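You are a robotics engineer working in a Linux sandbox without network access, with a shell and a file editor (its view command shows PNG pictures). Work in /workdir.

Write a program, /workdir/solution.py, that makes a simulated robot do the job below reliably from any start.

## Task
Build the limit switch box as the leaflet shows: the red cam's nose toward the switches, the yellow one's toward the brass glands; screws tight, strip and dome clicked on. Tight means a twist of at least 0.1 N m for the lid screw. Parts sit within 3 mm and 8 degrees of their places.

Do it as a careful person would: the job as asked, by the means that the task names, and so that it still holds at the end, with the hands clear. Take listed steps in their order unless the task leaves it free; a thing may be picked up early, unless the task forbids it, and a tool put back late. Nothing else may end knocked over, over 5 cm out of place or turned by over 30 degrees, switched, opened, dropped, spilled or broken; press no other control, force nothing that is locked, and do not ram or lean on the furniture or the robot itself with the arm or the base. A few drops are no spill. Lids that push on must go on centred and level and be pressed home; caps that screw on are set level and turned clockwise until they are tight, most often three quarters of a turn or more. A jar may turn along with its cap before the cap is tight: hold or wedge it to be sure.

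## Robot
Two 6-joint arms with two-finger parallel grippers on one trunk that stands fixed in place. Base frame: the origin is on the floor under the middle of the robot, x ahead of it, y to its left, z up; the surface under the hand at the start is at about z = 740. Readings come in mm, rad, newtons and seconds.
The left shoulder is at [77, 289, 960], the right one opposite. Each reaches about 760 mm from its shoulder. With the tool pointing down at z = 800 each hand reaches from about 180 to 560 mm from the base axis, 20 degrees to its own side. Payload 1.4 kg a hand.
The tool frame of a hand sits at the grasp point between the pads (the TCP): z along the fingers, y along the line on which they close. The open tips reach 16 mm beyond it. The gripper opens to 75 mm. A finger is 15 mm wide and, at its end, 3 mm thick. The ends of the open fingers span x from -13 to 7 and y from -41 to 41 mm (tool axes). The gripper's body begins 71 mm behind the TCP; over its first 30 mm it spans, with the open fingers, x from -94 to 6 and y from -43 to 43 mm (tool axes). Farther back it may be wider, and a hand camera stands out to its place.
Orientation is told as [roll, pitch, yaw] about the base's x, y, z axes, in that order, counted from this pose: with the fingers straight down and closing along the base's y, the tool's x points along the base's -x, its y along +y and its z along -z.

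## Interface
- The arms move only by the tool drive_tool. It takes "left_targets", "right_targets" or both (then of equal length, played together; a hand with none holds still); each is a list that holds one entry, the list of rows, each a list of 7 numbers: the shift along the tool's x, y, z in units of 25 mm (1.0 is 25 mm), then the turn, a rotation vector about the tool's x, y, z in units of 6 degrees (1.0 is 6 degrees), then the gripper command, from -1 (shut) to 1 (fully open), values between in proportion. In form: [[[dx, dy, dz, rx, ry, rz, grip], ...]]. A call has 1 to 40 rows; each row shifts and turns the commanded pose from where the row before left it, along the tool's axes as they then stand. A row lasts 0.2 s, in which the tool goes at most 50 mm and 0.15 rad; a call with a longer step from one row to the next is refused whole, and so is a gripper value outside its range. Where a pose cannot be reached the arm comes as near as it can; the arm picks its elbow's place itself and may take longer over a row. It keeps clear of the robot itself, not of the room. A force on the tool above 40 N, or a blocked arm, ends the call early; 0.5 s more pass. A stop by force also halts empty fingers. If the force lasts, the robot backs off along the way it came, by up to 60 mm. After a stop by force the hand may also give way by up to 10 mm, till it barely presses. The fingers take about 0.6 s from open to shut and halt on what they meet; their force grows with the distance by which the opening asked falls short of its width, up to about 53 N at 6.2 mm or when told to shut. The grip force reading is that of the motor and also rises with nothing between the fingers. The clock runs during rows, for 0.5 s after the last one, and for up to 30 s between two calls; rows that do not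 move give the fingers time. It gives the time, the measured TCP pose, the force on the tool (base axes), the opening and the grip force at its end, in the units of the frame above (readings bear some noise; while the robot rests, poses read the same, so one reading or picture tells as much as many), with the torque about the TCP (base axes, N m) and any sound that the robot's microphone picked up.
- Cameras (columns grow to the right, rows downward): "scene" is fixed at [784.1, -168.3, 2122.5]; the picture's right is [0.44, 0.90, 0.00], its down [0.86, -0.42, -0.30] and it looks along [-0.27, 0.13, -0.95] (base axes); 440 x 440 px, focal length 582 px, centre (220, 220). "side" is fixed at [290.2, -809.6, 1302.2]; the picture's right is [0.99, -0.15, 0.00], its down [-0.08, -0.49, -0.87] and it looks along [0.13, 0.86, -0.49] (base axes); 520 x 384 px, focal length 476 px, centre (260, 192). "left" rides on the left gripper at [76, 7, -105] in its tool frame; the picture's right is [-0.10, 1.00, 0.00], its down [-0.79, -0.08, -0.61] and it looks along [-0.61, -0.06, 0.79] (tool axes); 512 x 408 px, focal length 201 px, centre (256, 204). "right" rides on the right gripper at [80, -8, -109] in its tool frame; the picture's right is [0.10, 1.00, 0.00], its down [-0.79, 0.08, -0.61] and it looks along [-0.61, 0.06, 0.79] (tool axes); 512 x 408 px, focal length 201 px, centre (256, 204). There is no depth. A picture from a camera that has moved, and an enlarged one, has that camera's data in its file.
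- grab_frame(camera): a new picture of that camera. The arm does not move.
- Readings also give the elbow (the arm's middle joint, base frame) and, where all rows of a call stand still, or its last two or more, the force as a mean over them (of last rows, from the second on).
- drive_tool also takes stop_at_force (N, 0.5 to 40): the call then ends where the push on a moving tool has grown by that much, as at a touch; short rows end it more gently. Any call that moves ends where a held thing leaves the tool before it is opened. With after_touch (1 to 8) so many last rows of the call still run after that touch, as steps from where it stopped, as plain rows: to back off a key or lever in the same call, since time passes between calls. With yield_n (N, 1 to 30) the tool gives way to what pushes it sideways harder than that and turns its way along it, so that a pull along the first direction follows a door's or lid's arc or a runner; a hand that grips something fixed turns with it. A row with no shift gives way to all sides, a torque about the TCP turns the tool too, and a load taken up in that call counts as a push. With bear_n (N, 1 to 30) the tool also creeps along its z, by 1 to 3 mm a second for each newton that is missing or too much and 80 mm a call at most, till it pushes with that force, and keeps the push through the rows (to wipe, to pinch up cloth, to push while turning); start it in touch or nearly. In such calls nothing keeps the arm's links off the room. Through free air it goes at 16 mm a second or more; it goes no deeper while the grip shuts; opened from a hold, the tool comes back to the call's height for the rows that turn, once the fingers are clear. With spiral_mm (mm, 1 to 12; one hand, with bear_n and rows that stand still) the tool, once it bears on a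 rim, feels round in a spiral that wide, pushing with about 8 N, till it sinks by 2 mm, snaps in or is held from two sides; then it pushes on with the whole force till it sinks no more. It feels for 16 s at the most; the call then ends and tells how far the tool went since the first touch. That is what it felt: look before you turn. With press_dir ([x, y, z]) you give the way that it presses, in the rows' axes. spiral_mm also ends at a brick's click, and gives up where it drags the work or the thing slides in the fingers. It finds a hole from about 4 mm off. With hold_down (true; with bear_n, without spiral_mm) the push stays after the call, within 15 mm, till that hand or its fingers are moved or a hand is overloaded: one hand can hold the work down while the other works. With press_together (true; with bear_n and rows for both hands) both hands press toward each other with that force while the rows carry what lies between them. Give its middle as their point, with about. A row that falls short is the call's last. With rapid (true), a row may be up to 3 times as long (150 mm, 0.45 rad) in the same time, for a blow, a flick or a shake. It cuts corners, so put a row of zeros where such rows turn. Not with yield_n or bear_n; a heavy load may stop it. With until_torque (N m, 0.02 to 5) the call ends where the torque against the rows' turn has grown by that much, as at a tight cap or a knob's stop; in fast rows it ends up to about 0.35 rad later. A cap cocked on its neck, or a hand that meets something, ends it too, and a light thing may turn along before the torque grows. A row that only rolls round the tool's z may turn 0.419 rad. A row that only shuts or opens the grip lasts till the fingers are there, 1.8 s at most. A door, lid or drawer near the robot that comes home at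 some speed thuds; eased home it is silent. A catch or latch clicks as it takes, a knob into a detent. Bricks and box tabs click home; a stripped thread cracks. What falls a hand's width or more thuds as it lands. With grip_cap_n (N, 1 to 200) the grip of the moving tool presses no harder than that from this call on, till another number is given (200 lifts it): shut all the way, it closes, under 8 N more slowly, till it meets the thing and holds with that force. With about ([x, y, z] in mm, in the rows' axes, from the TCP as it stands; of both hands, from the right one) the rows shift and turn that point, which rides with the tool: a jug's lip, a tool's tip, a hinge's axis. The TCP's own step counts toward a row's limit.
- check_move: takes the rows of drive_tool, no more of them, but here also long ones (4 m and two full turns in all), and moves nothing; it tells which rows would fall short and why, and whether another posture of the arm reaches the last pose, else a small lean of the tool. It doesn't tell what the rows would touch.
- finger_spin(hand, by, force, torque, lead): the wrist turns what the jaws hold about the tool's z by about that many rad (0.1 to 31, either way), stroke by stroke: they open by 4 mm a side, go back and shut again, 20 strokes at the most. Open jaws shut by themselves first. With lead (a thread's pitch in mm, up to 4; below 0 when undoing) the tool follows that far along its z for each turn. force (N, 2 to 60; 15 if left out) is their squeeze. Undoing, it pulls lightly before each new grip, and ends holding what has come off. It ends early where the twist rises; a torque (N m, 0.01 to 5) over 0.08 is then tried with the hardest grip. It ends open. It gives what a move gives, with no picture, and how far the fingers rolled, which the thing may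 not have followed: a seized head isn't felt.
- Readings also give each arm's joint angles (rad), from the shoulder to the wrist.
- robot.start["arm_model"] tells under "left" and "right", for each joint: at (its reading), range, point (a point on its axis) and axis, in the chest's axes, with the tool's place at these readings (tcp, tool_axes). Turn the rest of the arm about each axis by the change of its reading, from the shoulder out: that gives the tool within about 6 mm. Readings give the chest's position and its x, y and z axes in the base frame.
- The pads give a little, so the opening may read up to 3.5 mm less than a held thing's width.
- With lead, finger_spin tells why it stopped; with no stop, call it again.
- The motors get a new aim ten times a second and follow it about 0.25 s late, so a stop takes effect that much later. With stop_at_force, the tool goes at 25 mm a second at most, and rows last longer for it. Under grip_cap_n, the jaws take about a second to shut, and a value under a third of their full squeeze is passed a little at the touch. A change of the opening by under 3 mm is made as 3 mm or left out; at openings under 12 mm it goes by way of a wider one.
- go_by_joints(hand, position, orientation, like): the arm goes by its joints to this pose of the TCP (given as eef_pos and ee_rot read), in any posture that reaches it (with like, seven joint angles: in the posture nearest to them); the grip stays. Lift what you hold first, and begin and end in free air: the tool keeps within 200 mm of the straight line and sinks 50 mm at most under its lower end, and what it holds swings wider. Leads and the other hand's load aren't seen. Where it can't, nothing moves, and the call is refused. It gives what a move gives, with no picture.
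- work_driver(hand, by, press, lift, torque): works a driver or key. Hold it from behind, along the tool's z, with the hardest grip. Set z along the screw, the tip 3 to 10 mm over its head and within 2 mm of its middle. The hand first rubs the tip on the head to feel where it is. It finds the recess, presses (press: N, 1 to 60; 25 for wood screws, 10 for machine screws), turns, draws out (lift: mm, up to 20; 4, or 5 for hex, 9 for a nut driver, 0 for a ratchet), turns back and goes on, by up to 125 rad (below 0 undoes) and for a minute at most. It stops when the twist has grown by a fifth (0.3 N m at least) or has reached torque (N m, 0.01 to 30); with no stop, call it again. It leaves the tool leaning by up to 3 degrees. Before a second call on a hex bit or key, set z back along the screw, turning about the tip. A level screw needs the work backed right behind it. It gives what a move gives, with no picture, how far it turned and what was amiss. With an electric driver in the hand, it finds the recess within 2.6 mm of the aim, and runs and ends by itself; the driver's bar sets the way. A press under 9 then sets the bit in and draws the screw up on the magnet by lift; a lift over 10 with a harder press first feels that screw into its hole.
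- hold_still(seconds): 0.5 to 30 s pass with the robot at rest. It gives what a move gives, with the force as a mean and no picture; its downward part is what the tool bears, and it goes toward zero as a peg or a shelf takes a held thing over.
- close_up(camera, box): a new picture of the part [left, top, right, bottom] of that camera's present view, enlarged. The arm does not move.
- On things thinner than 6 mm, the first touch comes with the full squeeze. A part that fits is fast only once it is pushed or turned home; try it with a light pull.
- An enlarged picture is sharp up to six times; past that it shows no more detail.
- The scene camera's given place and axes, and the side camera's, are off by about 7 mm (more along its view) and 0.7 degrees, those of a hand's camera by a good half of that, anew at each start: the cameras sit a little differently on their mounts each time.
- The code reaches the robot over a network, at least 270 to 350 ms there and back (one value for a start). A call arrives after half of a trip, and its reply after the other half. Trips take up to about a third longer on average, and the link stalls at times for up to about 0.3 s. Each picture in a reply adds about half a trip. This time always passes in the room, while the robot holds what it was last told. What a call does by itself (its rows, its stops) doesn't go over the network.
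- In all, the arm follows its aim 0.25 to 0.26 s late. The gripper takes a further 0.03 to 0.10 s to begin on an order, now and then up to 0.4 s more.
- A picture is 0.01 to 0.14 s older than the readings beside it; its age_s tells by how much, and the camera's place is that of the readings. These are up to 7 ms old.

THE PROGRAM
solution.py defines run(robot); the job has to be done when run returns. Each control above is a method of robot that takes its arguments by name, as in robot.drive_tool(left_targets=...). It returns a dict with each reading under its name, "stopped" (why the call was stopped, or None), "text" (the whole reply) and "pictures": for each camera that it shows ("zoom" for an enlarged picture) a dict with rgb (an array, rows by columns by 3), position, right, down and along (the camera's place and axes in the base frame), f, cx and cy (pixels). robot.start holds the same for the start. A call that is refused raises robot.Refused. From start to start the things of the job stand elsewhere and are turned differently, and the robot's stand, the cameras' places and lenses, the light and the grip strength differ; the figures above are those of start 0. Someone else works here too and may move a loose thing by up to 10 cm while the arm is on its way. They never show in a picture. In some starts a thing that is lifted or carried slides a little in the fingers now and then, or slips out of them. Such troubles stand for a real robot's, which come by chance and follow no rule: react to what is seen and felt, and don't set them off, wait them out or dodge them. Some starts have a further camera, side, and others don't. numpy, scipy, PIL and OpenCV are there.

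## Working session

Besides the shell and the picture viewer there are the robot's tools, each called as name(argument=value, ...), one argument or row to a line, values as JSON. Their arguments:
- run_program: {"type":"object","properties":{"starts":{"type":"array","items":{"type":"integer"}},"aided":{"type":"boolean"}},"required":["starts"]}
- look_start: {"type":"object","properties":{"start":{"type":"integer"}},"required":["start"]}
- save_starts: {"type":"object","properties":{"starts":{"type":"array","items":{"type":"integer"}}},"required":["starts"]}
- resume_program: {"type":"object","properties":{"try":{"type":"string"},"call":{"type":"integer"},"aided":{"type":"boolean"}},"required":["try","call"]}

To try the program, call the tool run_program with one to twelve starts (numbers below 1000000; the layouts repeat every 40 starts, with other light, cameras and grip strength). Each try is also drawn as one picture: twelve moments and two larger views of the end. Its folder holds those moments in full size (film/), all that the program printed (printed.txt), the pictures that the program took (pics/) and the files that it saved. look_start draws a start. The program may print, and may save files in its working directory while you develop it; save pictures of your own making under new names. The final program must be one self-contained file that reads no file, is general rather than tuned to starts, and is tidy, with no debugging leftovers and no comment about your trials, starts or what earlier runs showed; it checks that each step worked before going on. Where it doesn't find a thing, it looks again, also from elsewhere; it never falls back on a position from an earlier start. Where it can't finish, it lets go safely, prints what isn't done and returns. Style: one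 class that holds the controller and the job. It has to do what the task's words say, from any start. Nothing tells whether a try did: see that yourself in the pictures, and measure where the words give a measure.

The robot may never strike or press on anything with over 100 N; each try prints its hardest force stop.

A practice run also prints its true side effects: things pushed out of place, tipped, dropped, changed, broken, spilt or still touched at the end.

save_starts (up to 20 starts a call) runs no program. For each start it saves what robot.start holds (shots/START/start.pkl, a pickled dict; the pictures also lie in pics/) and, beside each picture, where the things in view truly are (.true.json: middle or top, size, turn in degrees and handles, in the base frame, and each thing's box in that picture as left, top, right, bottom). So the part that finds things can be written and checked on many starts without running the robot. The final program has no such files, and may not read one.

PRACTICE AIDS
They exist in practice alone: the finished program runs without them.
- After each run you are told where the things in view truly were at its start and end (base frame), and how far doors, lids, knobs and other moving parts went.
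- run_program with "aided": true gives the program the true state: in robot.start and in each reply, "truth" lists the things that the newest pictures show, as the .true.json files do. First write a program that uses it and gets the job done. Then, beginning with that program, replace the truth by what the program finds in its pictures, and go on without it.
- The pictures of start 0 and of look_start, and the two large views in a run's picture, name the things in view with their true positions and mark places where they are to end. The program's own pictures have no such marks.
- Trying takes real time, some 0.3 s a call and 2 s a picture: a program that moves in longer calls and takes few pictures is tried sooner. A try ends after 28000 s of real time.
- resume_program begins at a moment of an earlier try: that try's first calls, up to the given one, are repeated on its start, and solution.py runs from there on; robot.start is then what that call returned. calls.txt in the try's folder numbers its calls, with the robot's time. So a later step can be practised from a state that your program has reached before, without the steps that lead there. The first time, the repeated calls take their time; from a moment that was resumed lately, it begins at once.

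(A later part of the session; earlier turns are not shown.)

View /tmp/a.png

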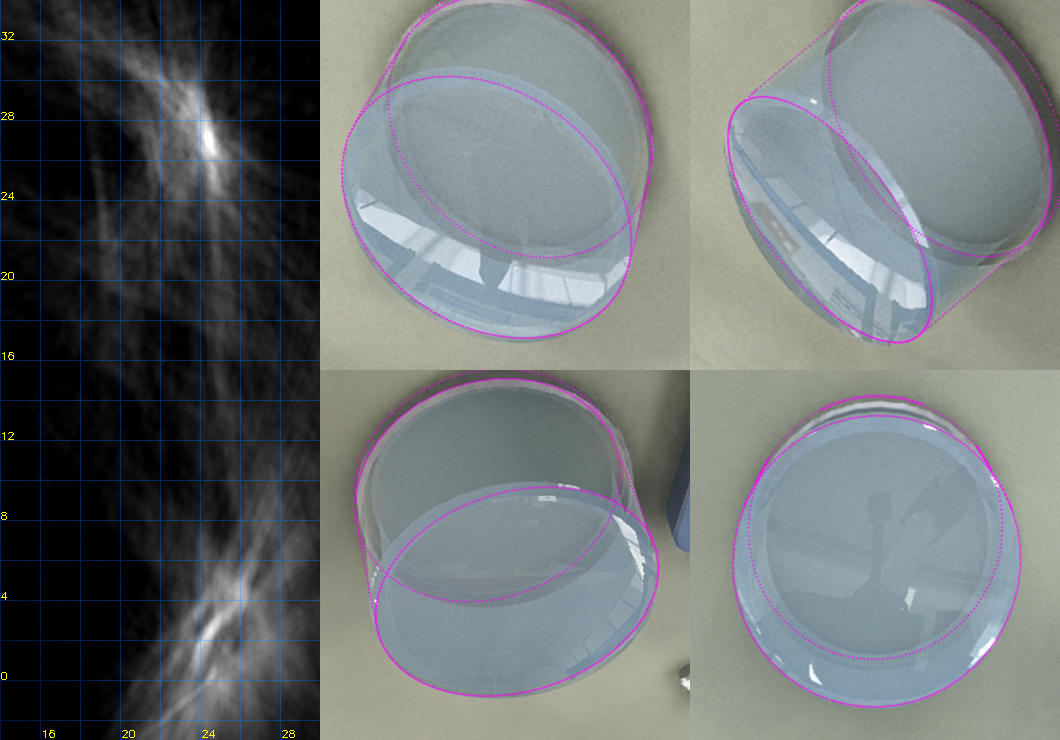

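```bash
cd /workdir && ls -la . src dev && wc -l src/*.py
```

```text
.:
total 44
drwxr-xr-x  8 agent agent 4096 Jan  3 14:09 .
drwxr-xr-x 22 root  root  4096 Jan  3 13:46 ..
drwxr-xr-x  3 agent agent 4096 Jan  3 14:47 dev
-rw-r--r--  1 agent agent  797 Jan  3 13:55 mont.py
drwxr-xr-x  2 agent agent 4096 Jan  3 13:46 pics
drwxr-xr-x 18 agent agent 4096 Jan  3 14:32 runs
drwxr-xr-x 42 agent agent 4096 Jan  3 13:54 shots
-rw-r--r--  1 agent agent 1608 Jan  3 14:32 solution.py
drwxr-xr-x  2 agent agent 4096 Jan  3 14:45 src
drwxr-xr-x  3 agent agent 4096 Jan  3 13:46 start0

dev:
total 864
drwxr-xr-x 3 agent agent   4096 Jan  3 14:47 .
drwxr-xr-x 8 agent agent   4096 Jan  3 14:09 ..
-rw-r--r-- 1 agent agent    321 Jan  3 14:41 P_beacon drum.pkl
-rw-r--r-- 1 agent agent    374 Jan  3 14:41 P_cam.pkl
-rw-r--r-- 1 agent agent    282 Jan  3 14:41 P_clear dome.pkl
-rw-r--r-- 1 agent agent    336 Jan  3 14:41 P_lid screw.pkl
-rw-r--r-- 1 agent agent    830 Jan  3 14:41 P_micro switch.pkl
-rw-r--r-- 1 agent agent    682 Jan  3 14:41 P_switch box lid.pkl
-rw-r--r-- 1 agent agent    300 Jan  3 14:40 P_switch spacer.pkl
-rw-r--r-- 1 agent agent    374 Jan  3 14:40 P_terminal strip.pkl
-rw-r--r-- 1 agent agent   3425 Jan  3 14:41 X_beacon drum.pkl
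-rw-r--r-- 1 agent agent   4330 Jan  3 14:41 X_cam.pkl
-rw-r--r-- 1 agent agent   1253 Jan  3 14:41 X_clear dome.pkl
-rw-r--r-- 1 agent agent   2339 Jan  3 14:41 X_lid screw.pkl
-rw-r--r-- 1 agent agent   3606 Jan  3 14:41 X_micro switch.pkl
-rw-r--r-- 1 agent agent   5235 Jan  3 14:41 X_switch box lid.pkl
-rw-r--r-- 1 agent agent   3787 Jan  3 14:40 X_switch spacer.pkl
-rw-r--r-- 1 agent agent   3244 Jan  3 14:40 X_terminal strip.pkl
drwxr-xr-x 2 agent agent   4096 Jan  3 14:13 __pycache__
-rw-r--r-- 1 agent agent   1257 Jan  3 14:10 base_P.pkl
-rw-r--r-- 1 agent agent   1264 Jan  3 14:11 base_P2.pkl
-rw-r--r-- 1 agent agent   1257 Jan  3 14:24 base_P3.pkl
-rw-r--r-- 1 agent agent   1416 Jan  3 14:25 base_P4.pkl
-rw-r--r-- 1 agent agent   1549 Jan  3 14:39 cal.py
-rw-r--r-- 1 agent agent  61667 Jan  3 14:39 cams.pkl
-rw-r--r-- 1 agent agent    418 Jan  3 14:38 finger_P.pkl
-rw-r--r-- 1 agent agent   2474 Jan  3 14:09 fit_base.py
-rw-r--r-- 1 agent agent   1537 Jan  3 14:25 fit_base2.py
-rw-r--r-- 1 agent agent   1596 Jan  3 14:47 fit_dome.py
-rw-r--r-- 1 agent agent   1640 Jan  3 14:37 fit_finger.py
-rw-r--r-- 1 agent agent   6291 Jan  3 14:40 fit_parts.py
-rw-r--r-- 1 agent agent 275990 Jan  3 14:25 kin.pkl
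-rw-r--r-- 1 agent agent    900 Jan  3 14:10 kin1.py
-rw-r--r-- 1 agent agent   1896 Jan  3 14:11 kin2.py
-rw-r--r-- 1 agent agent   1767 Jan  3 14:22 kin3.py
-rw-r--r-- 1 agent agent   1774 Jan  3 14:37 kin4.py
-rw-r--r-- 1 agent agent 353466 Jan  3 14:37 kin5.pkl
-rw-r--r-- 1 agent agent   1186 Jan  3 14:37 kin5.py
-rw-r--r-- 1 agent agent   7104 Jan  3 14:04 lib.py
-rw-r--r-- 1 agent agent   1643 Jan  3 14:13 lib2.py
-rw-r--r-- 1 agent agent   4167 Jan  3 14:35 pm.py
-rw-r--r-- 1 agent agent    247 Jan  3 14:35 pm0.py
-rw-r--r-- 1 agent agent   1006 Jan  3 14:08 viz.py

src:
total 48
drwxr-xr-x 2 agent agent  4096 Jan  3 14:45 .
drwxr-xr-x 8 agent agent  4096 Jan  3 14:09 ..
-rw-r--r-- 1 agent agent 14155 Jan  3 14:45 a_geometry.py
-rw-r--r-- 1 agent agent  6520 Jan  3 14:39 b_arm.py
-rw-r--r-- 1 agent agent  5132 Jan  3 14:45 c_search.py
-rw-r--r-- 1 agent agent  4369 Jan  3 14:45 d_models.py
  332 src/a_geometry.py
  136 src/b_arm.py
   92 src/c_search.py
   85 src/d_models.py
  645 total
```

```bash
cd /workdir && cat src/a_geometry.py src/b_arm.py
```

```text
import numpy as np
import cv2
from scipy.optimize import least_squares

UP = np.array([0.0, 0.0, 1.0])
DOWN = np.diag([-1.0, 1.0, -1.0])       # tool axes with the fingers straight down


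# ---------------------------------------------------------------- poses

def rot(vector):
    return cv2.Rodrigues(np.asarray(vector, float))[0]


def rot_x(degrees):
    return rot([np.radians(degrees), 0, 0])


def rot_y(degrees):
    return rot([0, np.radians(degrees), 0])


def rot_z(degrees):
    return rot([0, 0, np.radians(degrees)])


def rotvec(R):
    """Rotation vector of a rotation matrix."""
    w = np.array([R[2, 1] - R[1, 2], R[0, 2] - R[2, 0], R[1, 0] - R[0, 1]]) / 2
    sine, cosine = np.linalg.norm(w), (np.trace(R[:3, :3]) - 1) / 2
    if cosine < -0.99:
        return cv2.Rodrigues(np.ascontiguousarray(R[:3, :3]))[0].ravel()
    return w * (np.arctan2(sine, cosine) / sine if sine > 1e-9 else 1.0)


def pose(R=None, at=(0, 0, 0)):
    X = np.eye(4)
    if R is not None:
        X[:3, :3] = R
    X[:3, 3] = at
    return X


def inverse(X):
    return pose(X[:3, :3].T, -X[:3, :3].T @ X[:3, 3])


def apply(X, points):
    return np.asarray(points, float) @ X[:3, :3].T + X[:3, 3]


def shifted(X, by):
    return pose(X[:3, :3], X[:3, 3] + by)


def nudged(X, step):
    """X shifted by step[:3] and turned about its own origin by step[3:], in the outer axes."""
    return pose(rot(step[3:]) @ X[:3, :3], X[:3, 3] + step[:3])


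def gap(X, Y):
    """The step that nudges X into Y."""
    return np.r_[Y[:3, 3] - X[:3, 3], rotvec(Y[:3, :3] @ X[:3, :3].T)]


def unit(v):
    v = np.asarray(v, float)
    return v / np.maximum(np.linalg.norm(v, axis=-1, keepdims=True), 1e-12)


def cross(a, b):
    return np.stack([a[..., 1] * b[..., 2] - a[..., 2] * b[..., 1],
                     a[..., 2] * b[..., 0] - a[..., 0] * b[..., 2],
                     a[..., 0] * b[..., 1] - a[..., 1] * b[..., 0]], -1)


def angle(a, b):
    """Angle between two directions, in degrees."""
    return float(np.degrees(np.arccos(np.clip(unit(a) @ unit(b), -1, 1))))


def swing(a, b):
    """The shortest rotation that takes direction a to direction b."""
    axis = cross(unit(a), unit(b))
    if np.linalg.norm(axis) < 1e-9:
        axis = cross(unit(a), unit([0.3, 0.5, 0.7]))
    return rot(unit(axis) * np.radians(angle(a, b)))


def heading(X):
    return float(np.degrees(np.arctan2(X[1, 0], X[0, 0])))


# ---------------------------------------------------------------- shapes

def ring(radius, x=0.0, y=0.0, n=24):
    a = np.arange(n) * 2 * np.pi / n
    return np.c_[x + radius * np.cos(a), y + radius * np.sin(a)]


def rect(half_x, half_y, x=0.0, y=0.0, corner=0.0, n=5):
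    signs = [(1, 1), (-1, 1), (-1, -1), (1, -1)]
    if corner == 0:
        return np.array(signs) * [half_x, half_y] + [x, y]
    points = []
    for k, (sx, sy) in enumerate(signs):
        a = (k + np.linspace(0, 1, n)) * np.pi / 2
        points.append(np.c_[x + sx * (half_x - corner) + corner * np.cos(a),
                            y + sy * (half_y - corner) + corner * np.sin(a)])
    return np.vstack(points)


def loft(*levels, colour=None, at=None, weight=1.0):
    """A body through (outline, height) levels.

    It has four-cornered faces, and edges: rows of the two ends and the normals of the two faces.
    """
    V = np.array([np.c_[outline, np.full(len(outline), z)] for outline, z in levels])
    top = np.tile(UP, (1, V.shape[1], 1))
    W = np.roll(V, -1, 1)
    N = unit(cross(W[1:] - V[:-1], V[1:] - W[:-1]))
    faces = [np.stack([V[:-1], W[:-1], W[1:], V[1:]], 2).reshape(-1, 4, 3), fan(V[0, ::-1]), fan(V[-1])]
    around = np.stack([V, W, np.vstack([-top, N]), np.vstack([N, top])], 2).reshape(-1, 4, 3)
    upward = np.stack([V[:-1], V[1:], np.roll(N, 1, 1), N], 2).reshape(-1, 4, 3)
    return placed(dict(faces=np.vstack(faces), edges=np.vstack([around, upward]), colour=colour, weight=weight), at)


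def fan(outline):
    if len(outline) == 4:
        return outline[None]
    middle = np.broadcast_to(outline.mean(0), outline.shape)
    return np.stack([middle, outline, np.roll(outline, -1, 0), np.roll(outline, -2, 0)], 1)[::2]


def prism(outline, low, high, **options):
    return loft((outline, low), (outline, high), **options)


def turned(*profile, x=0.0, y=0.0, n=32, **options):
    """A body of revolution through (radius, height) pairs."""
    return loft(*[(ring(radius, x, y, n), z) for radius, z in profile], **options)


def mark(outline, z, colour=None, at=None, weight=1.0):
    """A patch on a face that looks along z: a hole's mouth, a stripe, a label."""
    V = np.c_[outline, np.full(len(outline), z)]
    normal = np.broadcast_to(UP, V.shape)
    edges = np.stack([V, np.roll(V, -1, 0), normal, 0 * normal], 1)
    faces = fan(V + 0.14 * UP) if colour else np.zeros((0, 4, 3))
    return placed(dict(faces=faces, edges=edges, colour=colour, weight=weight), at)


def placed(body, at):
    if at is None:
        return body
    edges = body['edges'] @ at[:3, :3].T
    edges[:, :2] += at[:3, 3]
    return dict(body, faces=apply(at, body['faces']), edges=edges)


def face_normals(faces):
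    """Normals as long as twice the faces' areas."""
    return cross(faces[:, 2] - faces[:, 0], faces[:, 3] - faces[:, 1])


def spread(sizes, count):
    """Spreads count samples evenly over pieces of these sizes: each one's piece and place in it."""
    ends = np.cumsum(sizes)
    along = (np.arange(count) + 0.5) * ends[-1] / count
    index = np.searchsorted(ends, along)
    return index, np.clip(1 - (ends[index] - along) / sizes[index], 0.02, 0.98)[:, None]


def shape(bodies, spacing, layout=None):
    """Joins bodies and spreads points along their edges and over their coloured faces."""
    faces = np.vstack([body['faces'][:0 if body.get('clear') else None] for body in bodies])
    edges = np.vstack([body['edges'] for body in bodies])
    weights = np.concatenate([np.full(len(body['edges']), body['weight']) for body in bodies])
    length = np.linalg.norm(edges[:, 1] - edges[:, 0], axis=1) * (weights > 0)
    index, t = layout = layout or spread(length, int(length.sum() / spacing))
    a, b, n1, n2 = edges[index].transpose(1, 0, 2)
    spots, facing, colours = np.zeros((0, 3)), np.zeros((0, 3)), []
    for body in (body for body in bodies if body['colour']):
        normals = face_normals(body['faces'])
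        area = np.linalg.norm(normals, axis=1) / 2
        face, u = spread(area, int(1.5 * np.sqrt(area.sum()) / spacing) + 1)
        u, v = 0.1 + 0.8 * u, 0.1 + 0.8 * (np.arange(len(u))[:, None] * 0.618 % 1)
        p, q, r, s = body['faces'][face].transpose(1, 0, 2)
        spots = np.vstack([spots, (1 - v) * ((1 - u) * p + u * q) + v * ((1 - u) * s + u * r)])
        facing, colours = np.vstack([facing, unit(normals[face])]), colours + [body['colour']] * len(face)
    return dict(faces=faces, point=a + t * (b - a), tangent=unit(b - a), n1=n1, n2=n2, layout=layout,
                sharp=(n1 * n2).sum(1) < 0.8, weight=weights[index],
                spot=spots, facing=facing, colour=np.array(colours))


# ---------------------------------------------------------------- pictures

def make_view(picture, camera):
    """A picture with its camera's pose; blockers are faces known to stand in the way."""
    image = np.log(picture['rgb'].astype(np.float32) + 12)
    return dict(rgb=picture['rgb'], image=image, blurred={}, camera=camera, f=picture['f'],
                centre=np.array([picture['cx'], picture['cy']]) - 0.5, blockers=np.zeros((0, 4, 3)))


def project(view, points):
    local = apply(inverse(view['camera']), points)
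    return local[..., :2] / np.maximum(local[..., 2:], 1.0) * view['f'] + view['centre']


def rays(view, pixels):
    flat = (np.asarray(pixels, float) - view['centre']) / view['f']
    return np.concatenate([flat, np.ones_like(flat[..., :1])], -1) @ view['camera'][:3, :3].T


def on_level(view, pixels, z):
    """Where the rays through these pixels meet the level z."""
    eye, along = view['camera'][:3, 3], rays(view, pixels)
    return eye + along * ((z - eye[2]) / np.minimum(along[..., 2], -1e-3))[..., None]


def in_frame(view, pixels, margin=0):
    height, width = view['rgb'].shape[:2]
    return ((pixels >= margin) & (pixels <= [width - 1 - margin, height - 1 - margin])).all(-1)


def hidden(points, faces, eye):
    """Which points have one of the faces between them and the eye."""
    F = faces - eye
    normal = unit(face_normals(F))
    offset = (normal * F[:, 0]).sum(1)
    front = offset < -1e-6
    F, normal, offset = F[front], normal[front], offset[front]
    P = (points - eye).astype(np.float32)
    inside = P @ normal.T.astype(np.float32) < (offset - 0.12).astype(np.float32)
    for k in range(4):
        inside &= P @ cross(F[:, k], F[:, (k + 1) % 4]).T.astype(np.float32) <= 0
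    return inside.any(1)


def visible_edges(model, X, view, limit=700):
    """Indices of the model's edge points that the view shows, with the model at X."""
    eye = apply(inverse(X), view['camera'][:3, 3])
    toward = unit(eye - model['point'])
    one, two = (toward * model['n1']).sum(1), (toward * model['n2']).sum(1)
    outline = (one > 0) != (two > 0)
    index = np.flatnonzero((outline | model['sharp']) & (np.maximum(one, two) > np.where(model['sharp'], 0.08, 0)))
    index = index[in_frame(view, project(view, apply(X, model['point'][index])), 3)]
    index = index[::len(index) // (2 * limit) + 1]
    faces = np.vstack([model['faces'], apply(inverse(X), view['blockers'])])
    return index[~hidden(model['point'][index], faces, eye)]


def find_steps(view, pixels, normals, reach, keep=4):
    """The strongest steps in colour across each pixel, within reach: their offsets and strengths."""
    pitch = max(1, int(round(reach / 9)))
    if pitch not in view['blurred']:
        view['blurred'][pitch] = cv2.GaussianBlur(view['image'], (0, 0), 0.55 * pitch)
    count = int(np.ceil(reach / pitch)) + 2
    line = pixels[:, None] + np.arange(-count, count + 1)[:, None] * pitch * normals[:, None]
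    side = normals[:, None, ::-1] * [-1.5, 1.5] * pitch
    profile = sum(cv2.remap(view['blurred'][pitch], (line + k * side).astype(np.float32), None,
                            cv2.INTER_LINEAR, borderMode=cv2.BORDER_REPLICATE) for k in (-1, 0, 1)) / 3
    change = profile[:, 2:] - profile[:, :-2]
    grey = change.mean(2, keepdims=True)
    slope = np.sqrt(grey[..., 0] ** 2 + 1.5 * ((change - grey) ** 2).sum(2))
    before, here, after = slope[:, :-2], slope[:, 1:-1], slope[:, 2:]
    peak = np.where((here > before) & (here >= after), here, 0)
    where = np.arange(2 - count, count - 1) + 0.5 * (before - after) / np.minimum(before - 2 * here + after, -1e-6)
    best = np.argsort(-peak, 1)[:, :keep]
    peak, where = np.take_along_axis(peak, best, 1), np.take_along_axis(where, best, 1)
    return np.where(peak > 0, where, 0) * pitch, peak ** 2 / (peak ** 2 + 0.07 ** 2)


def match_edges(model, X, view, reach, limit=700):
    """Pairs the model's visible edge points with steps in the picture up to reach mm away."""
    index = visible_edges(model, X, view, limit)
    if len(index) < 4:
        return None
    points = apply(X, model['point'][index])
    pixels = project(view, points)
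    along = project(view, points + model['tangent'][index] @ X[:3, :3].T * 0.1) - pixels
    normals = unit(along)[:, ::-1] * [-1, 1]
    scale = view['f'] / np.median(apply(inverse(view['camera']), points)[:, 2])
    offsets, strength = find_steps(view, pixels, normals, max(reach * scale, 3))
    return dict(view=view, index=index, normals=normals, scale=scale, strength=strength,
                weight=model['weight'][index], steps=(pixels * normals).sum(1)[:, None] + offsets)


def edge_errors(match, points, width):
    """Per edge point: its error in mm, how far to trust it, and the error's slope along a shift."""
    view, normals = match['view'], match['normals']
    local = apply(inverse(view['camera']), points)
    flat = local[:, :2] / local[:, 2:]
    errors = (match['steps'] - ((flat * view['f'] + view['centre']) * normals).sum(1)[:, None]) / match['scale']
    width = max(width, 0.7 / match['scale'])
    likely = match['strength'] * np.exp(-0.5 * (errors / width) ** 2)
    total = likely.sum(1) + 1e-9
    slope = np.c_[normals, -(normals * flat).sum(1)] * (view['f'] / match['scale'] / local[:, 2:])
    return ((likely * errors).sum(1) / total, total / (total + 0.15) * match['weight'] / width ** 2,
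            slope @ view['camera'][:3, :3].T, likely.max(1))


def fit_pose(model, X, views, reach, fine=0.2, prior=None, limit=700):
    """Moves the model from X till its edges lie on those in the views.

    prior is a pose and a 6 x 6 firmness that holds the fit near it. Returns the pose, the share
    of the edges that found a match, and the firmness of the result.
    """
    width, score, H = reach / 2, 0.0, np.zeros((6, 6))
    damping = np.diag([1, 1, 1] + 3 * [np.var(model['point'], 0).sum()])
    while True:
        matches = [m for m in (match_edges(model, X, v, 2.5 * width, limit) for v in views) if m]
        if not matches:
            return X, 0.0, np.zeros((6, 6))
        for shrink in (1.0, 0.85, 0.7, 0.6) if width > fine else (1.0,) * 4:
            H, g, found, count = np.zeros((6, 6)), np.zeros(6), 0.0, 0.0
            for match in matches:
                points = apply(X, model['point'][match['index']])
                error, trust, slope, quality = edge_errors(match, points, max(width * shrink, fine))
                J = np.c_[slope, cross(points - X[:3, 3], slope)]
                trust = trust * min(1.0, 60 / len(trust))
                H += (J.T * trust) @ J
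                g += (J.T * trust) @ error
                found += quality @ match['weight']
                count += match['weight'].sum()
            firm = H + damping * 0.02 / width ** 2
            if prior is not None:
                firm, g = firm + prior[1], g + prior[1] @ gap(X, prior[0])
            X, score = nudged(X, np.linalg.solve(firm, g)), found / count
        if width <= fine:
            return X, score, H
        width = max(width * 0.5, fine)


# ---------------------------------------------------------------- the arm
# Joints are counted alike for both arms: swing, shoulder, elbow, wrist pitch, wrist lean, roll.

USUAL_SAG = np.array([0, 0.05, 0.1, 0.3, 0.2, 0.3])     # degrees per unit of weight moment


def arm_geometry(model, chest):
    """Link lengths and joint limits out of the robot's arm model."""
    real = [0, 1, 3, 4, 5, 6]
    at, limits, point, axis = (np.array(model[key], float)[real] for key in ('at', 'range', 'point', 'axis'))
    outward = cross(axis[1], UP)
    wrist = point[4] + axis[4] * ((point[5] - point[4]) @ axis[4])
    forearm = point[3] - point[2]
    side = -np.sign(axis[0, 2])
    sign, zero = np.array([-side, 1, 1, 1, side, side]), np.array([0, 0, 0, 0, np.pi / 2, 0])
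    return dict(errors=np.array([np.zeros(6), USUAL_SAG]), sign=sign, zero=zero,
                limits=np.sort((limits - zero[:, None]) * sign[:, None], 1),
                root=np.r_[point[0, :2], point[1, 2]] + chest, offset=(point[1] - point[0]) @ outward,
                upper=np.linalg.norm(point[2] - point[1]), fore=np.linalg.norm(forearm),
                bend=at[1] + at[2] - np.arctan2(forearm @ outward, forearm[2]),
                drop=np.linalg.norm(wrist - point[3]), wrist=np.array(model['tool_axes']) @ (wrist - model['tcp']))


def axis_turns(axis, angles):
    """Rotations about one coordinate axis, for an array of angles."""
    R = np.zeros(np.shape(angles) + (3, 3))
    i, j = (axis + 1) % 3, (axis + 2) % 3
    R[..., axis, axis] = 1
    R[..., i, i] = R[..., j, j] = np.cos(angles)
    R[..., j, i] = np.sin(angles)
    R[..., i, j] = -R[..., j, i]
    return R


def poses(R, at):
    X = np.zeros(R.shape[:-2] + (4, 4))
    X[..., :3, :3], X[..., :3, 3], X[..., 3, 3] = R, at, 1
    return X


def forward(arm, q):
    """Tool poses and the places of shoulder, elbow, wrist pitch and wrist, for joint angles q."""
    q = np.asarray(q, float)
    pitch = q[..., 1] + q[..., 2] + q[..., 3]
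    slant = np.stack([0 * pitch + np.pi / 2, q[..., 1], q[..., 1] + q[..., 2] - arm['bend'], pitch], -1)
    length = np.array([arm['offset'], arm['upper'], arm['fore'], arm['drop']])
    out, up = np.cumsum(length * np.sin(slant), -1), np.cumsum(length * np.cos(slant), -1)
    chain = arm['root'] + np.stack([out * np.cos(q[..., :1]), out * np.sin(q[..., :1]), up], -1)
    R = (axis_turns(2, q[..., 0]) @ axis_turns(1, pitch - np.pi) @ axis_turns(0, q[..., 4])
         @ axis_turns(2, q[..., 5]) @ DOWN)
    return poses(R, chain[..., 3, :] - R @ arm['wrist']), chain


def joint_room(arm, q):
    return np.minimum(q - arm['limits'][:, 0], arm['limits'][:, 1] - q).min(-1)


def backward(arm, X, limited=True):
    """Joint angles for tool poses X, and the room (rad) left to the nearest limit: below 0 out of reach."""
    wrist = X[..., :3, 3] + X[..., :3, :3] @ arm['wrist'] - arm['root']
    turn = np.arctan2(wrist[..., 1], wrist[..., 0])
    M = axis_turns(2, -turn) @ X[..., :3, :3] @ DOWN
    lean, roll = -np.arcsin(np.clip(M[..., 1, 2], -1, 1)), np.arctan2(M[..., 1, 0], M[..., 1, 1])
    pitch = np.arctan2(M[..., 0, 2], M[..., 2, 2]) + np.pi
    out = np.hypot(wrist[..., 0], wrist[..., 1]) - arm['offset'] - arm['drop'] * np.sin(pitch)
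    up = wrist[..., 2] - arm['drop'] * np.cos(pitch)
    a, b = arm['upper'], arm['fore']
    cosine = (out ** 2 + up ** 2 - a ** 2 - b ** 2) / (2 * a * b)
    fold = np.arccos(np.clip(cosine, -1, 1))
    shoulder = np.arctan2(out, up) - np.arctan2(b * np.sin(fold), a + b * np.cos(fold))
    elbow = fold + arm['bend']
    q = np.stack([turn, shoulder, elbow, pitch - shoulder - elbow, lean, roll], -1)
    room = np.where(cosine < 1, 0.5 * (fold - 0.3), 0.85 - cosine)
    return q, np.minimum(room, joint_room(arm, q)) if limited else room


def weight_moments(arm, q):
    """How hard the arm's own weight turns each joint, in rough units."""
    X, chain = forward(arm, q)
    hand = X[..., :3, 3] + X[..., :3, :3] @ [-35.0, 0, -110]
    side = axis_turns(2, q[..., 0])[..., :, 1]
    lean = (axis_turns(2, q[..., 0]) @ axis_turns(1, q[..., 1:4].sum(-1) - np.pi))[..., :, 0]

    def moment(axis, joint, *masses):
        return sum(m * (axis * cross(p - chain[..., joint, :], -UP)).sum(-1) for m, p in masses) / 100

    elbow, wrist = chain[..., 1, :], chain[..., 2, :]
    return np.stack([0 * q[..., 0], moment(side, 0, (1, hand), (0.6, wrist), (0.9, elbow)),
                     moment(side, 1, (1, hand), (0.6, wrist)), moment(side, 2, (1, hand)),
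                     moment(lean, 3, (1, hand)), moment(-X[..., :3, 2], 3, (1, hand))], -1)


def joint_errors(arm, q):
    """True joint angles less read ones: an offset, and a sag under the arm's weight."""
    return np.radians(arm['errors'][0] + arm['errors'][1] * weight_moments(arm, q))


def true_pose(arm, read):
    q = backward(arm, read)[0]
    return forward(arm, q + joint_errors(arm, q))[0]


def motor_joints(arm, X):
    """The angles that the motors read when the tool truly is at X, and the room left to their limits."""
    true, room = backward(arm, X, limited=False)
    q = true - joint_errors(arm, true - joint_errors(arm, true))
    return q, np.minimum(np.minimum(room, joint_room(arm, q)), 0.5 * (q[..., 2] - arm['bend'] - 0.3))


def calibrate(arms, sightings, base):
    """Finds each arm's joint errors, and the base's pose, from sightings of the standing base.

    A sighting is a hand, its read pose, and the base's pose in the frame of its fingers.
    """
    hands = list(arms)
    middle = pose(at=[0, 0, 50])

    def misses(values):
        for k, hand in enumerate(hands):
            arms[hand]['errors'] = values[12 * k:12 * k + 12].reshape(2, 6)
        B = nudged(base, np.r_[values[-4:-1], 0, 0, np.radians(values[-1])])
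        rows = []
        for hand in hands:
            own = [sighting[1:] for sighting in sightings if sighting[0] == hand]
            if own:
                read, seen = np.array(own).transpose(1, 0, 2, 3)
                rows += [gap(B @ middle, X) * [1, 1, 1, 230, 230, 230] for X in true_pose(arms[hand], read) @ seen @ middle]
        return B, np.array(rows)

    usual = np.r_[np.tile(np.r_[np.zeros(6), USUAL_SAG], len(hands)), np.zeros(4)]
    spread_ = np.r_[np.tile([1.5, 2, 2, 3, 3, 3, 1, .06, .1, .3, .3, .4], len(hands)), 50, 50, 0.5, 10]
    fit = least_squares(lambda values: np.r_[misses(values)[1].ravel(), 0.8 * (values - usual) / spread_],
                        usual, loss='soft_l1', f_scale=1.2)
    return misses(fit.x)
```

```bash
cd /workdir && cat src/c_search.py src/d_models.py
```

```text
# ---------------------------------------------------------------- searching a picture for a shape

def looking_at(view, point, radius, scale):
    """The view as a camera aimed at the point would give it, with scale pixels to the mm there."""
    eye, axes = view['camera'][:3, 3], view['camera'][:3, :3]
    R = swing(axes[:, 2], point - eye) @ axes
    f, half = scale * np.linalg.norm(point - eye), int(radius * scale)
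    lens = lambda focal, c: np.array([[focal, 0, c[0]], [0, focal, c[1]], [0, 0, 1]])
    warp = lens(view['f'], view['centre']) @ axes.T @ R @ np.linalg.inv(lens(f, (half, half)))
    size, flags = (2 * half + 1,) * 2, cv2.INTER_LINEAR | cv2.WARP_INVERSE_MAP
    rgb = cv2.GaussianBlur(view['rgb'], (0, 0), max(0.35 * view['f'] / f, 0.3))
    rgb = cv2.warpPerspective(rgb, warp, size, flags=flags, borderMode=cv2.BORDER_REPLICATE)
    aimed = make_view(dict(rgb=rgb, f=f, cx=half + 0.5, cy=half + 0.5), pose(R, eye))
    shown = cv2.warpPerspective(np.ones(view['rgb'].shape[:2], np.float32), warp, size, flags=flags)
    return dict(aimed, blockers=view['blockers'], shown=shown)


def edge_maps(view):
    """For eight directions, how clearly an edge with that normal runs near each pixel."""
    grey = view['image'].mean(2, keepdims=True)
    layers = np.dstack([grey, 1.2 * (view['image'] - grey)])
    gx, gy = (cv2.Sobel(layers, cv2.CV_32F, *order) / 4 for order in ((1, 0), (0, 1)))
    xx, xy, yy = (gx * gx).sum(2), (gx * gy).sum(2), (gy * gy).sum(2)
    maps = []
    for a in np.arange(8) * np.pi / 8:
        across = float(np.cos(a) ** 2) * xx + float(np.sin(2 * a)) * xy + float(np.sin(a) ** 2) * yy
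        clear = np.maximum(across - 6 * (xx + yy - across), 0)
        near = cv2.blur(cv2.dilate(clear / (clear + 0.12 ** 2), np.ones((3, 3))), (3, 3)) * view['shown']
        maps.append(near - 0.6 * cv2.blur(near, (17, 17)))
    return maps


def search(model, guesses, view, reach, keep=5):
    """Slides the model at each guessed pose over the picture, up to reach mm; gives the best poses."""
    middle = model['point'].mean(0)
    radius = np.linalg.norm(model['point'] - middle, axis=1).max()
    scale = 34 / radius
    centre = np.mean([apply(X, middle) for X in guesses], 0)
    aimed = looking_at(view, centre, reach + 1.7 * radius, scale)
    span, eye = int(reach * scale), view['camera'][:3, 3]
    windows = np.lib.stride_tricks.sliding_window_view(np.array(edge_maps(aimed)), (2 * span + 1,) * 2, (1, 2))
    found = []
    for X in guesses:
        index = visible_edges(model, X, aimed, 110)
        if len(index) < 10:
            continue
        points = apply(X, model['point'][index])
        pixels = project(aimed, points)
        along = project(aimed, points + 0.1 * model['tangent'][index] @ X[:3, :3].T) - pixels
        layer = np.round(np.arctan2(along[:, 0], -along[:, 1]) * 8 / np.pi).astype(int) % 8
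        u, v = np.clip(np.round(pixels).astype(int) - span, 0, windows.shape[1] - 1).T
        weight = model['weight'][index].astype(np.float32)
        score = np.tensordot(weight / weight.sum(), windows[layer, v, u], 1)
        shift = np.array(np.unravel_index(score.argmax(), score.shape))[::-1] - span
        here = apply(X, middle)
        there = eye + unit(rays(aimed, project(aimed, here) + shift)) * np.linalg.norm(here - eye)
        found.append((score.max(), pose(at=eye) @ pose(swing(here - eye, there - eye)) @ pose(at=-eye) @ X))
    best = []
    for _, X in sorted(found, key=lambda pair: -pair[0]):
        if all(np.abs(gap(X, Y) / ([0.15 * radius] * 3 + [0.25] * 3)).max() > 1 for Y in best):
            best.append(X)
            if len(best) == keep:
                break
    return best


def best_fit(model, guesses, views, reach, fine=0.2, prior=None, hops=8):
    """The best fit from several guesses. It is then jolted, in case it has caught on neighbouring edges."""
    def rough(X, far):
        X, score, H = fit_pose(model, X, views, far, 2.5 * fine, prior, 200)
        strain = gap(X, prior[0]) @ prior[1] @ gap(X, prior[0]) if prior else 0
        return X, score - 0.004 * strain, H

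    X, score, H = max((rough(X, reach) for X in guesses), key=lambda fit: fit[1])
    dice = np.random.default_rng(0)
    size = np.r_[1, 1, 1, np.full(3, np.sqrt(np.var(model['point'], 0).sum()))]
    for hop in range(hops if score > 0 else 0):
        firm, ways = np.linalg.eigh(H / np.outer(size, size))
        jolt = ways @ (dice.normal(size=6) / np.sqrt(firm / firm[-1] + 0.04)) / size * reach / 5
        X, score, H = max((X, score, H), rough(nudged(X, jolt), reach * 0.6), key=lambda fit: fit[1])
    return fit_pose(model, X, views, 5 * fine, fine, prior)


def visible_spots(model, X, view):
    """Indices of the model's coloured spots that the view shows."""
    eye = apply(inverse(X), view['camera'][:3, 3])
    index = np.flatnonzero((unit(eye - model['spot']) * model['facing']).sum(1) > 0.2)
    index = index[in_frame(view, project(view, apply(X, model['spot'][index])))]
    faces = np.vstack([model['faces'], apply(inverse(X), view['blockers'])])
    return index[~hidden(model['spot'][index], faces, eye)]


# ---------------------------------------------------------------- what things look like
# Each thing stands upright on z = 0 in its own frame. The base's frame has the shaft on its z axis,
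# the pins toward -x and the glands toward -y.

BOTH = (-1, 1)


def base_bodies():
    body = lambda z: (rect(62.1, 44.1, corner=12.3), z)
    lip = lambda z: (rect(57.5, 39.4, corner=8.4), z)
    hollow = lambda z: (rect(55, 36.9, corner=5.6), z)
    bodies = [prism(rect(70, 40, corner=5), 0.5, 3.5, weight=0.5),
              loft(body(31), body(47.6), lip(47.6), lip(51.3), (rect(55.3, 37.2, corner=7), 52.6),
                   hollow(52.6), hollow(35.7), colour='grey'),
              prism(rect(9.5, 15.8, -33), 35.7, 39), turned((9, 35.7), (9, 39.5), colour='brass'),
              loft((rect(4, 4), 39.5), (rect(4, 4), 109.2), (rect(2.83, 2.83), 113)),
              loft((rect(10.4, 28.3, 35), 35.7), (rect(10.4, 28.3, 35), 43.3), (rect(9, 26.3, 35), 43.3),
                   (rect(7.5, 24.5, 35), 42), (rect(7.5, 24.5, 35), 39))]
    for s in BOTH:
        bodies += [prism(rect(12.75, 11, s * 74.75, corner=5), 36, 47.06), mark(ring(2.86, s * 78), 47.06),
                   turned((1.44, 39), (1.44, 68.5), (0.64, 70), x=-35, y=s * 9.5, n=12),
                   prism(ring(6.5, n=6)[:, ::-1][::-1], 44.1, 49.1, colour='brass', at=pose(rot_x(90), [s * 24, 0, 38.5]))]
    return bodies


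def switch_bodies():
    return [prism(rect(8, 14, 2), 0.6, 9.4, colour='blue'),
            turned((2.24, 2.5), (2.24, 7.5), x=15.15, y=9, n=16, colour='grey'),
            prism(rect(1, 2, 11, -2), 3.2, 6.8, colour='red'),
            prism(np.array([(10, -12), (10.5, -12), (14.3, 7.2), (13.8, 7.2)]), 2.5, 7.5),
            *[prism(rect(2.5, 2.36, -8.5, y), 4.8, 5.2, colour='brass') for y in (-9, 0, 9)],
            *[mark(ring(1.85, 0, s * 9.5, 16), 5, at=pose(rot_x(turn), [0, 0, 5])) for s in BOTH for turn in (0, 180)]]


def spacer_bodies():
    return [prism(rect(6, 14), 0.6, 5.4, colour='white'),
            *[mark(ring(1.85, 0, s * 9.5, 16), 2.3, at=pose(rot_x(turn), [0, 0, 3])) for s in BOTH for turn in (0, 180)]]


def cam_bodies(colour):
    nose = np.array([(8, -7.6), (16.05, -4.03), (17.2, -0.1), (17.2, 0.1), (16.05, 4.03), (8, 7.6)])
    return [turned((11.5, 0.45), (11.5, 15.55), colour=colour), prism(nose, 0.55, 15.45, colour=colour),
            *[mark(rect(4.25, 4.25), 7.75, at=pose(rot_x(turn), [0, 0, 8])) for turn in (0, 180)]]


def strip_bodies():
    places = 8 * (np.arange(6) - 2.5)
    return [prism(rect(7, 24), 0.8, 14.9, colour='green'),
            *[mark(ring(2.37, 0, y, 16), 16.2, 'grey') for y in places],
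            *[mark(rect(2.83, 2, -7.8, y), 7, 'black', at=pose(rot_y(90))) for y in places]]


def lid_bodies():
    bodies = [prism(rect(62.2, 44.2, corner=12.6), 0, 40.5, colour='black'),
              turned((28, 43), (27, 53), n=48), turned((21.8, 53), (21.8, 56), (21, 57), (20, 57), (20, 53.1), n=48),
              mark(ring(6), 53.1), mark(rect(28.3, 10, 0, 21), 44.5, 'white', at=pose(rot_x(90)), weight=2.0)]
    for s in BOTH:
        bodies += [prism(rect(13.8, 11, s * 73.8, corner=5.2), 0.3, 5.15), mark(ring(3, s * 78), 5.15, weight=2.0)]
    return bodies


def screw_bodies():
    return [turned((2.05, 0), (2.9, 1.4), (2.9, 14.9), (5.5, 14.9), (5.5, 17.9), (4.66, 18.7), (4.25, 19),
                   n=24, colour='grey'), mark(ring(2.9, n=16), 19)]


def drum_bodies():
    arc = ring(1, n=48)[np.arange(-6, 7)]
    return [turned((19, 0.3), (19, 22), n=48, colour='yellow'), mark(rect(17, 3.45), 24.1, 'black', weight=2.0),
            *[prism(s * np.r_[19.15 * arc, 18 * arc[::-1]], 4.8, 20.6, colour='red') for s in BOTH]]


def dome_bodies():
    return [dict(turned((24.2, 3), (24.2, 28.6), n=48, colour='glass'), clear=True),
            turned((24.5, 0), (24.5, 3), (22.2, 3), (22.2, 0.1), n=48) | dict(clear=True),
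            mark(ring(24.2, n=48), 28.6), mark(ring(22.2, n=48), 0.1)]


def finger_bodies(opening):
    """The two fingers in the tool's frame."""
    levels = [(-72, 5.1, 4.8, 21.9, -43.3), (-33.4, 5.9, 1.8, 7.4, -10.2), (-7.6, 6.5, 0, 2.4, 15), (-6.6, 5.5, 0, 2, 16)]
    return [loft(*[(rect((front - back) / 2, (outer - inner) / 2, (front + back) / 2, s * (opening + outer + inner) / 2), z)
                   for back, front, inner, outer, z in levels]) for s in BOTH]
```

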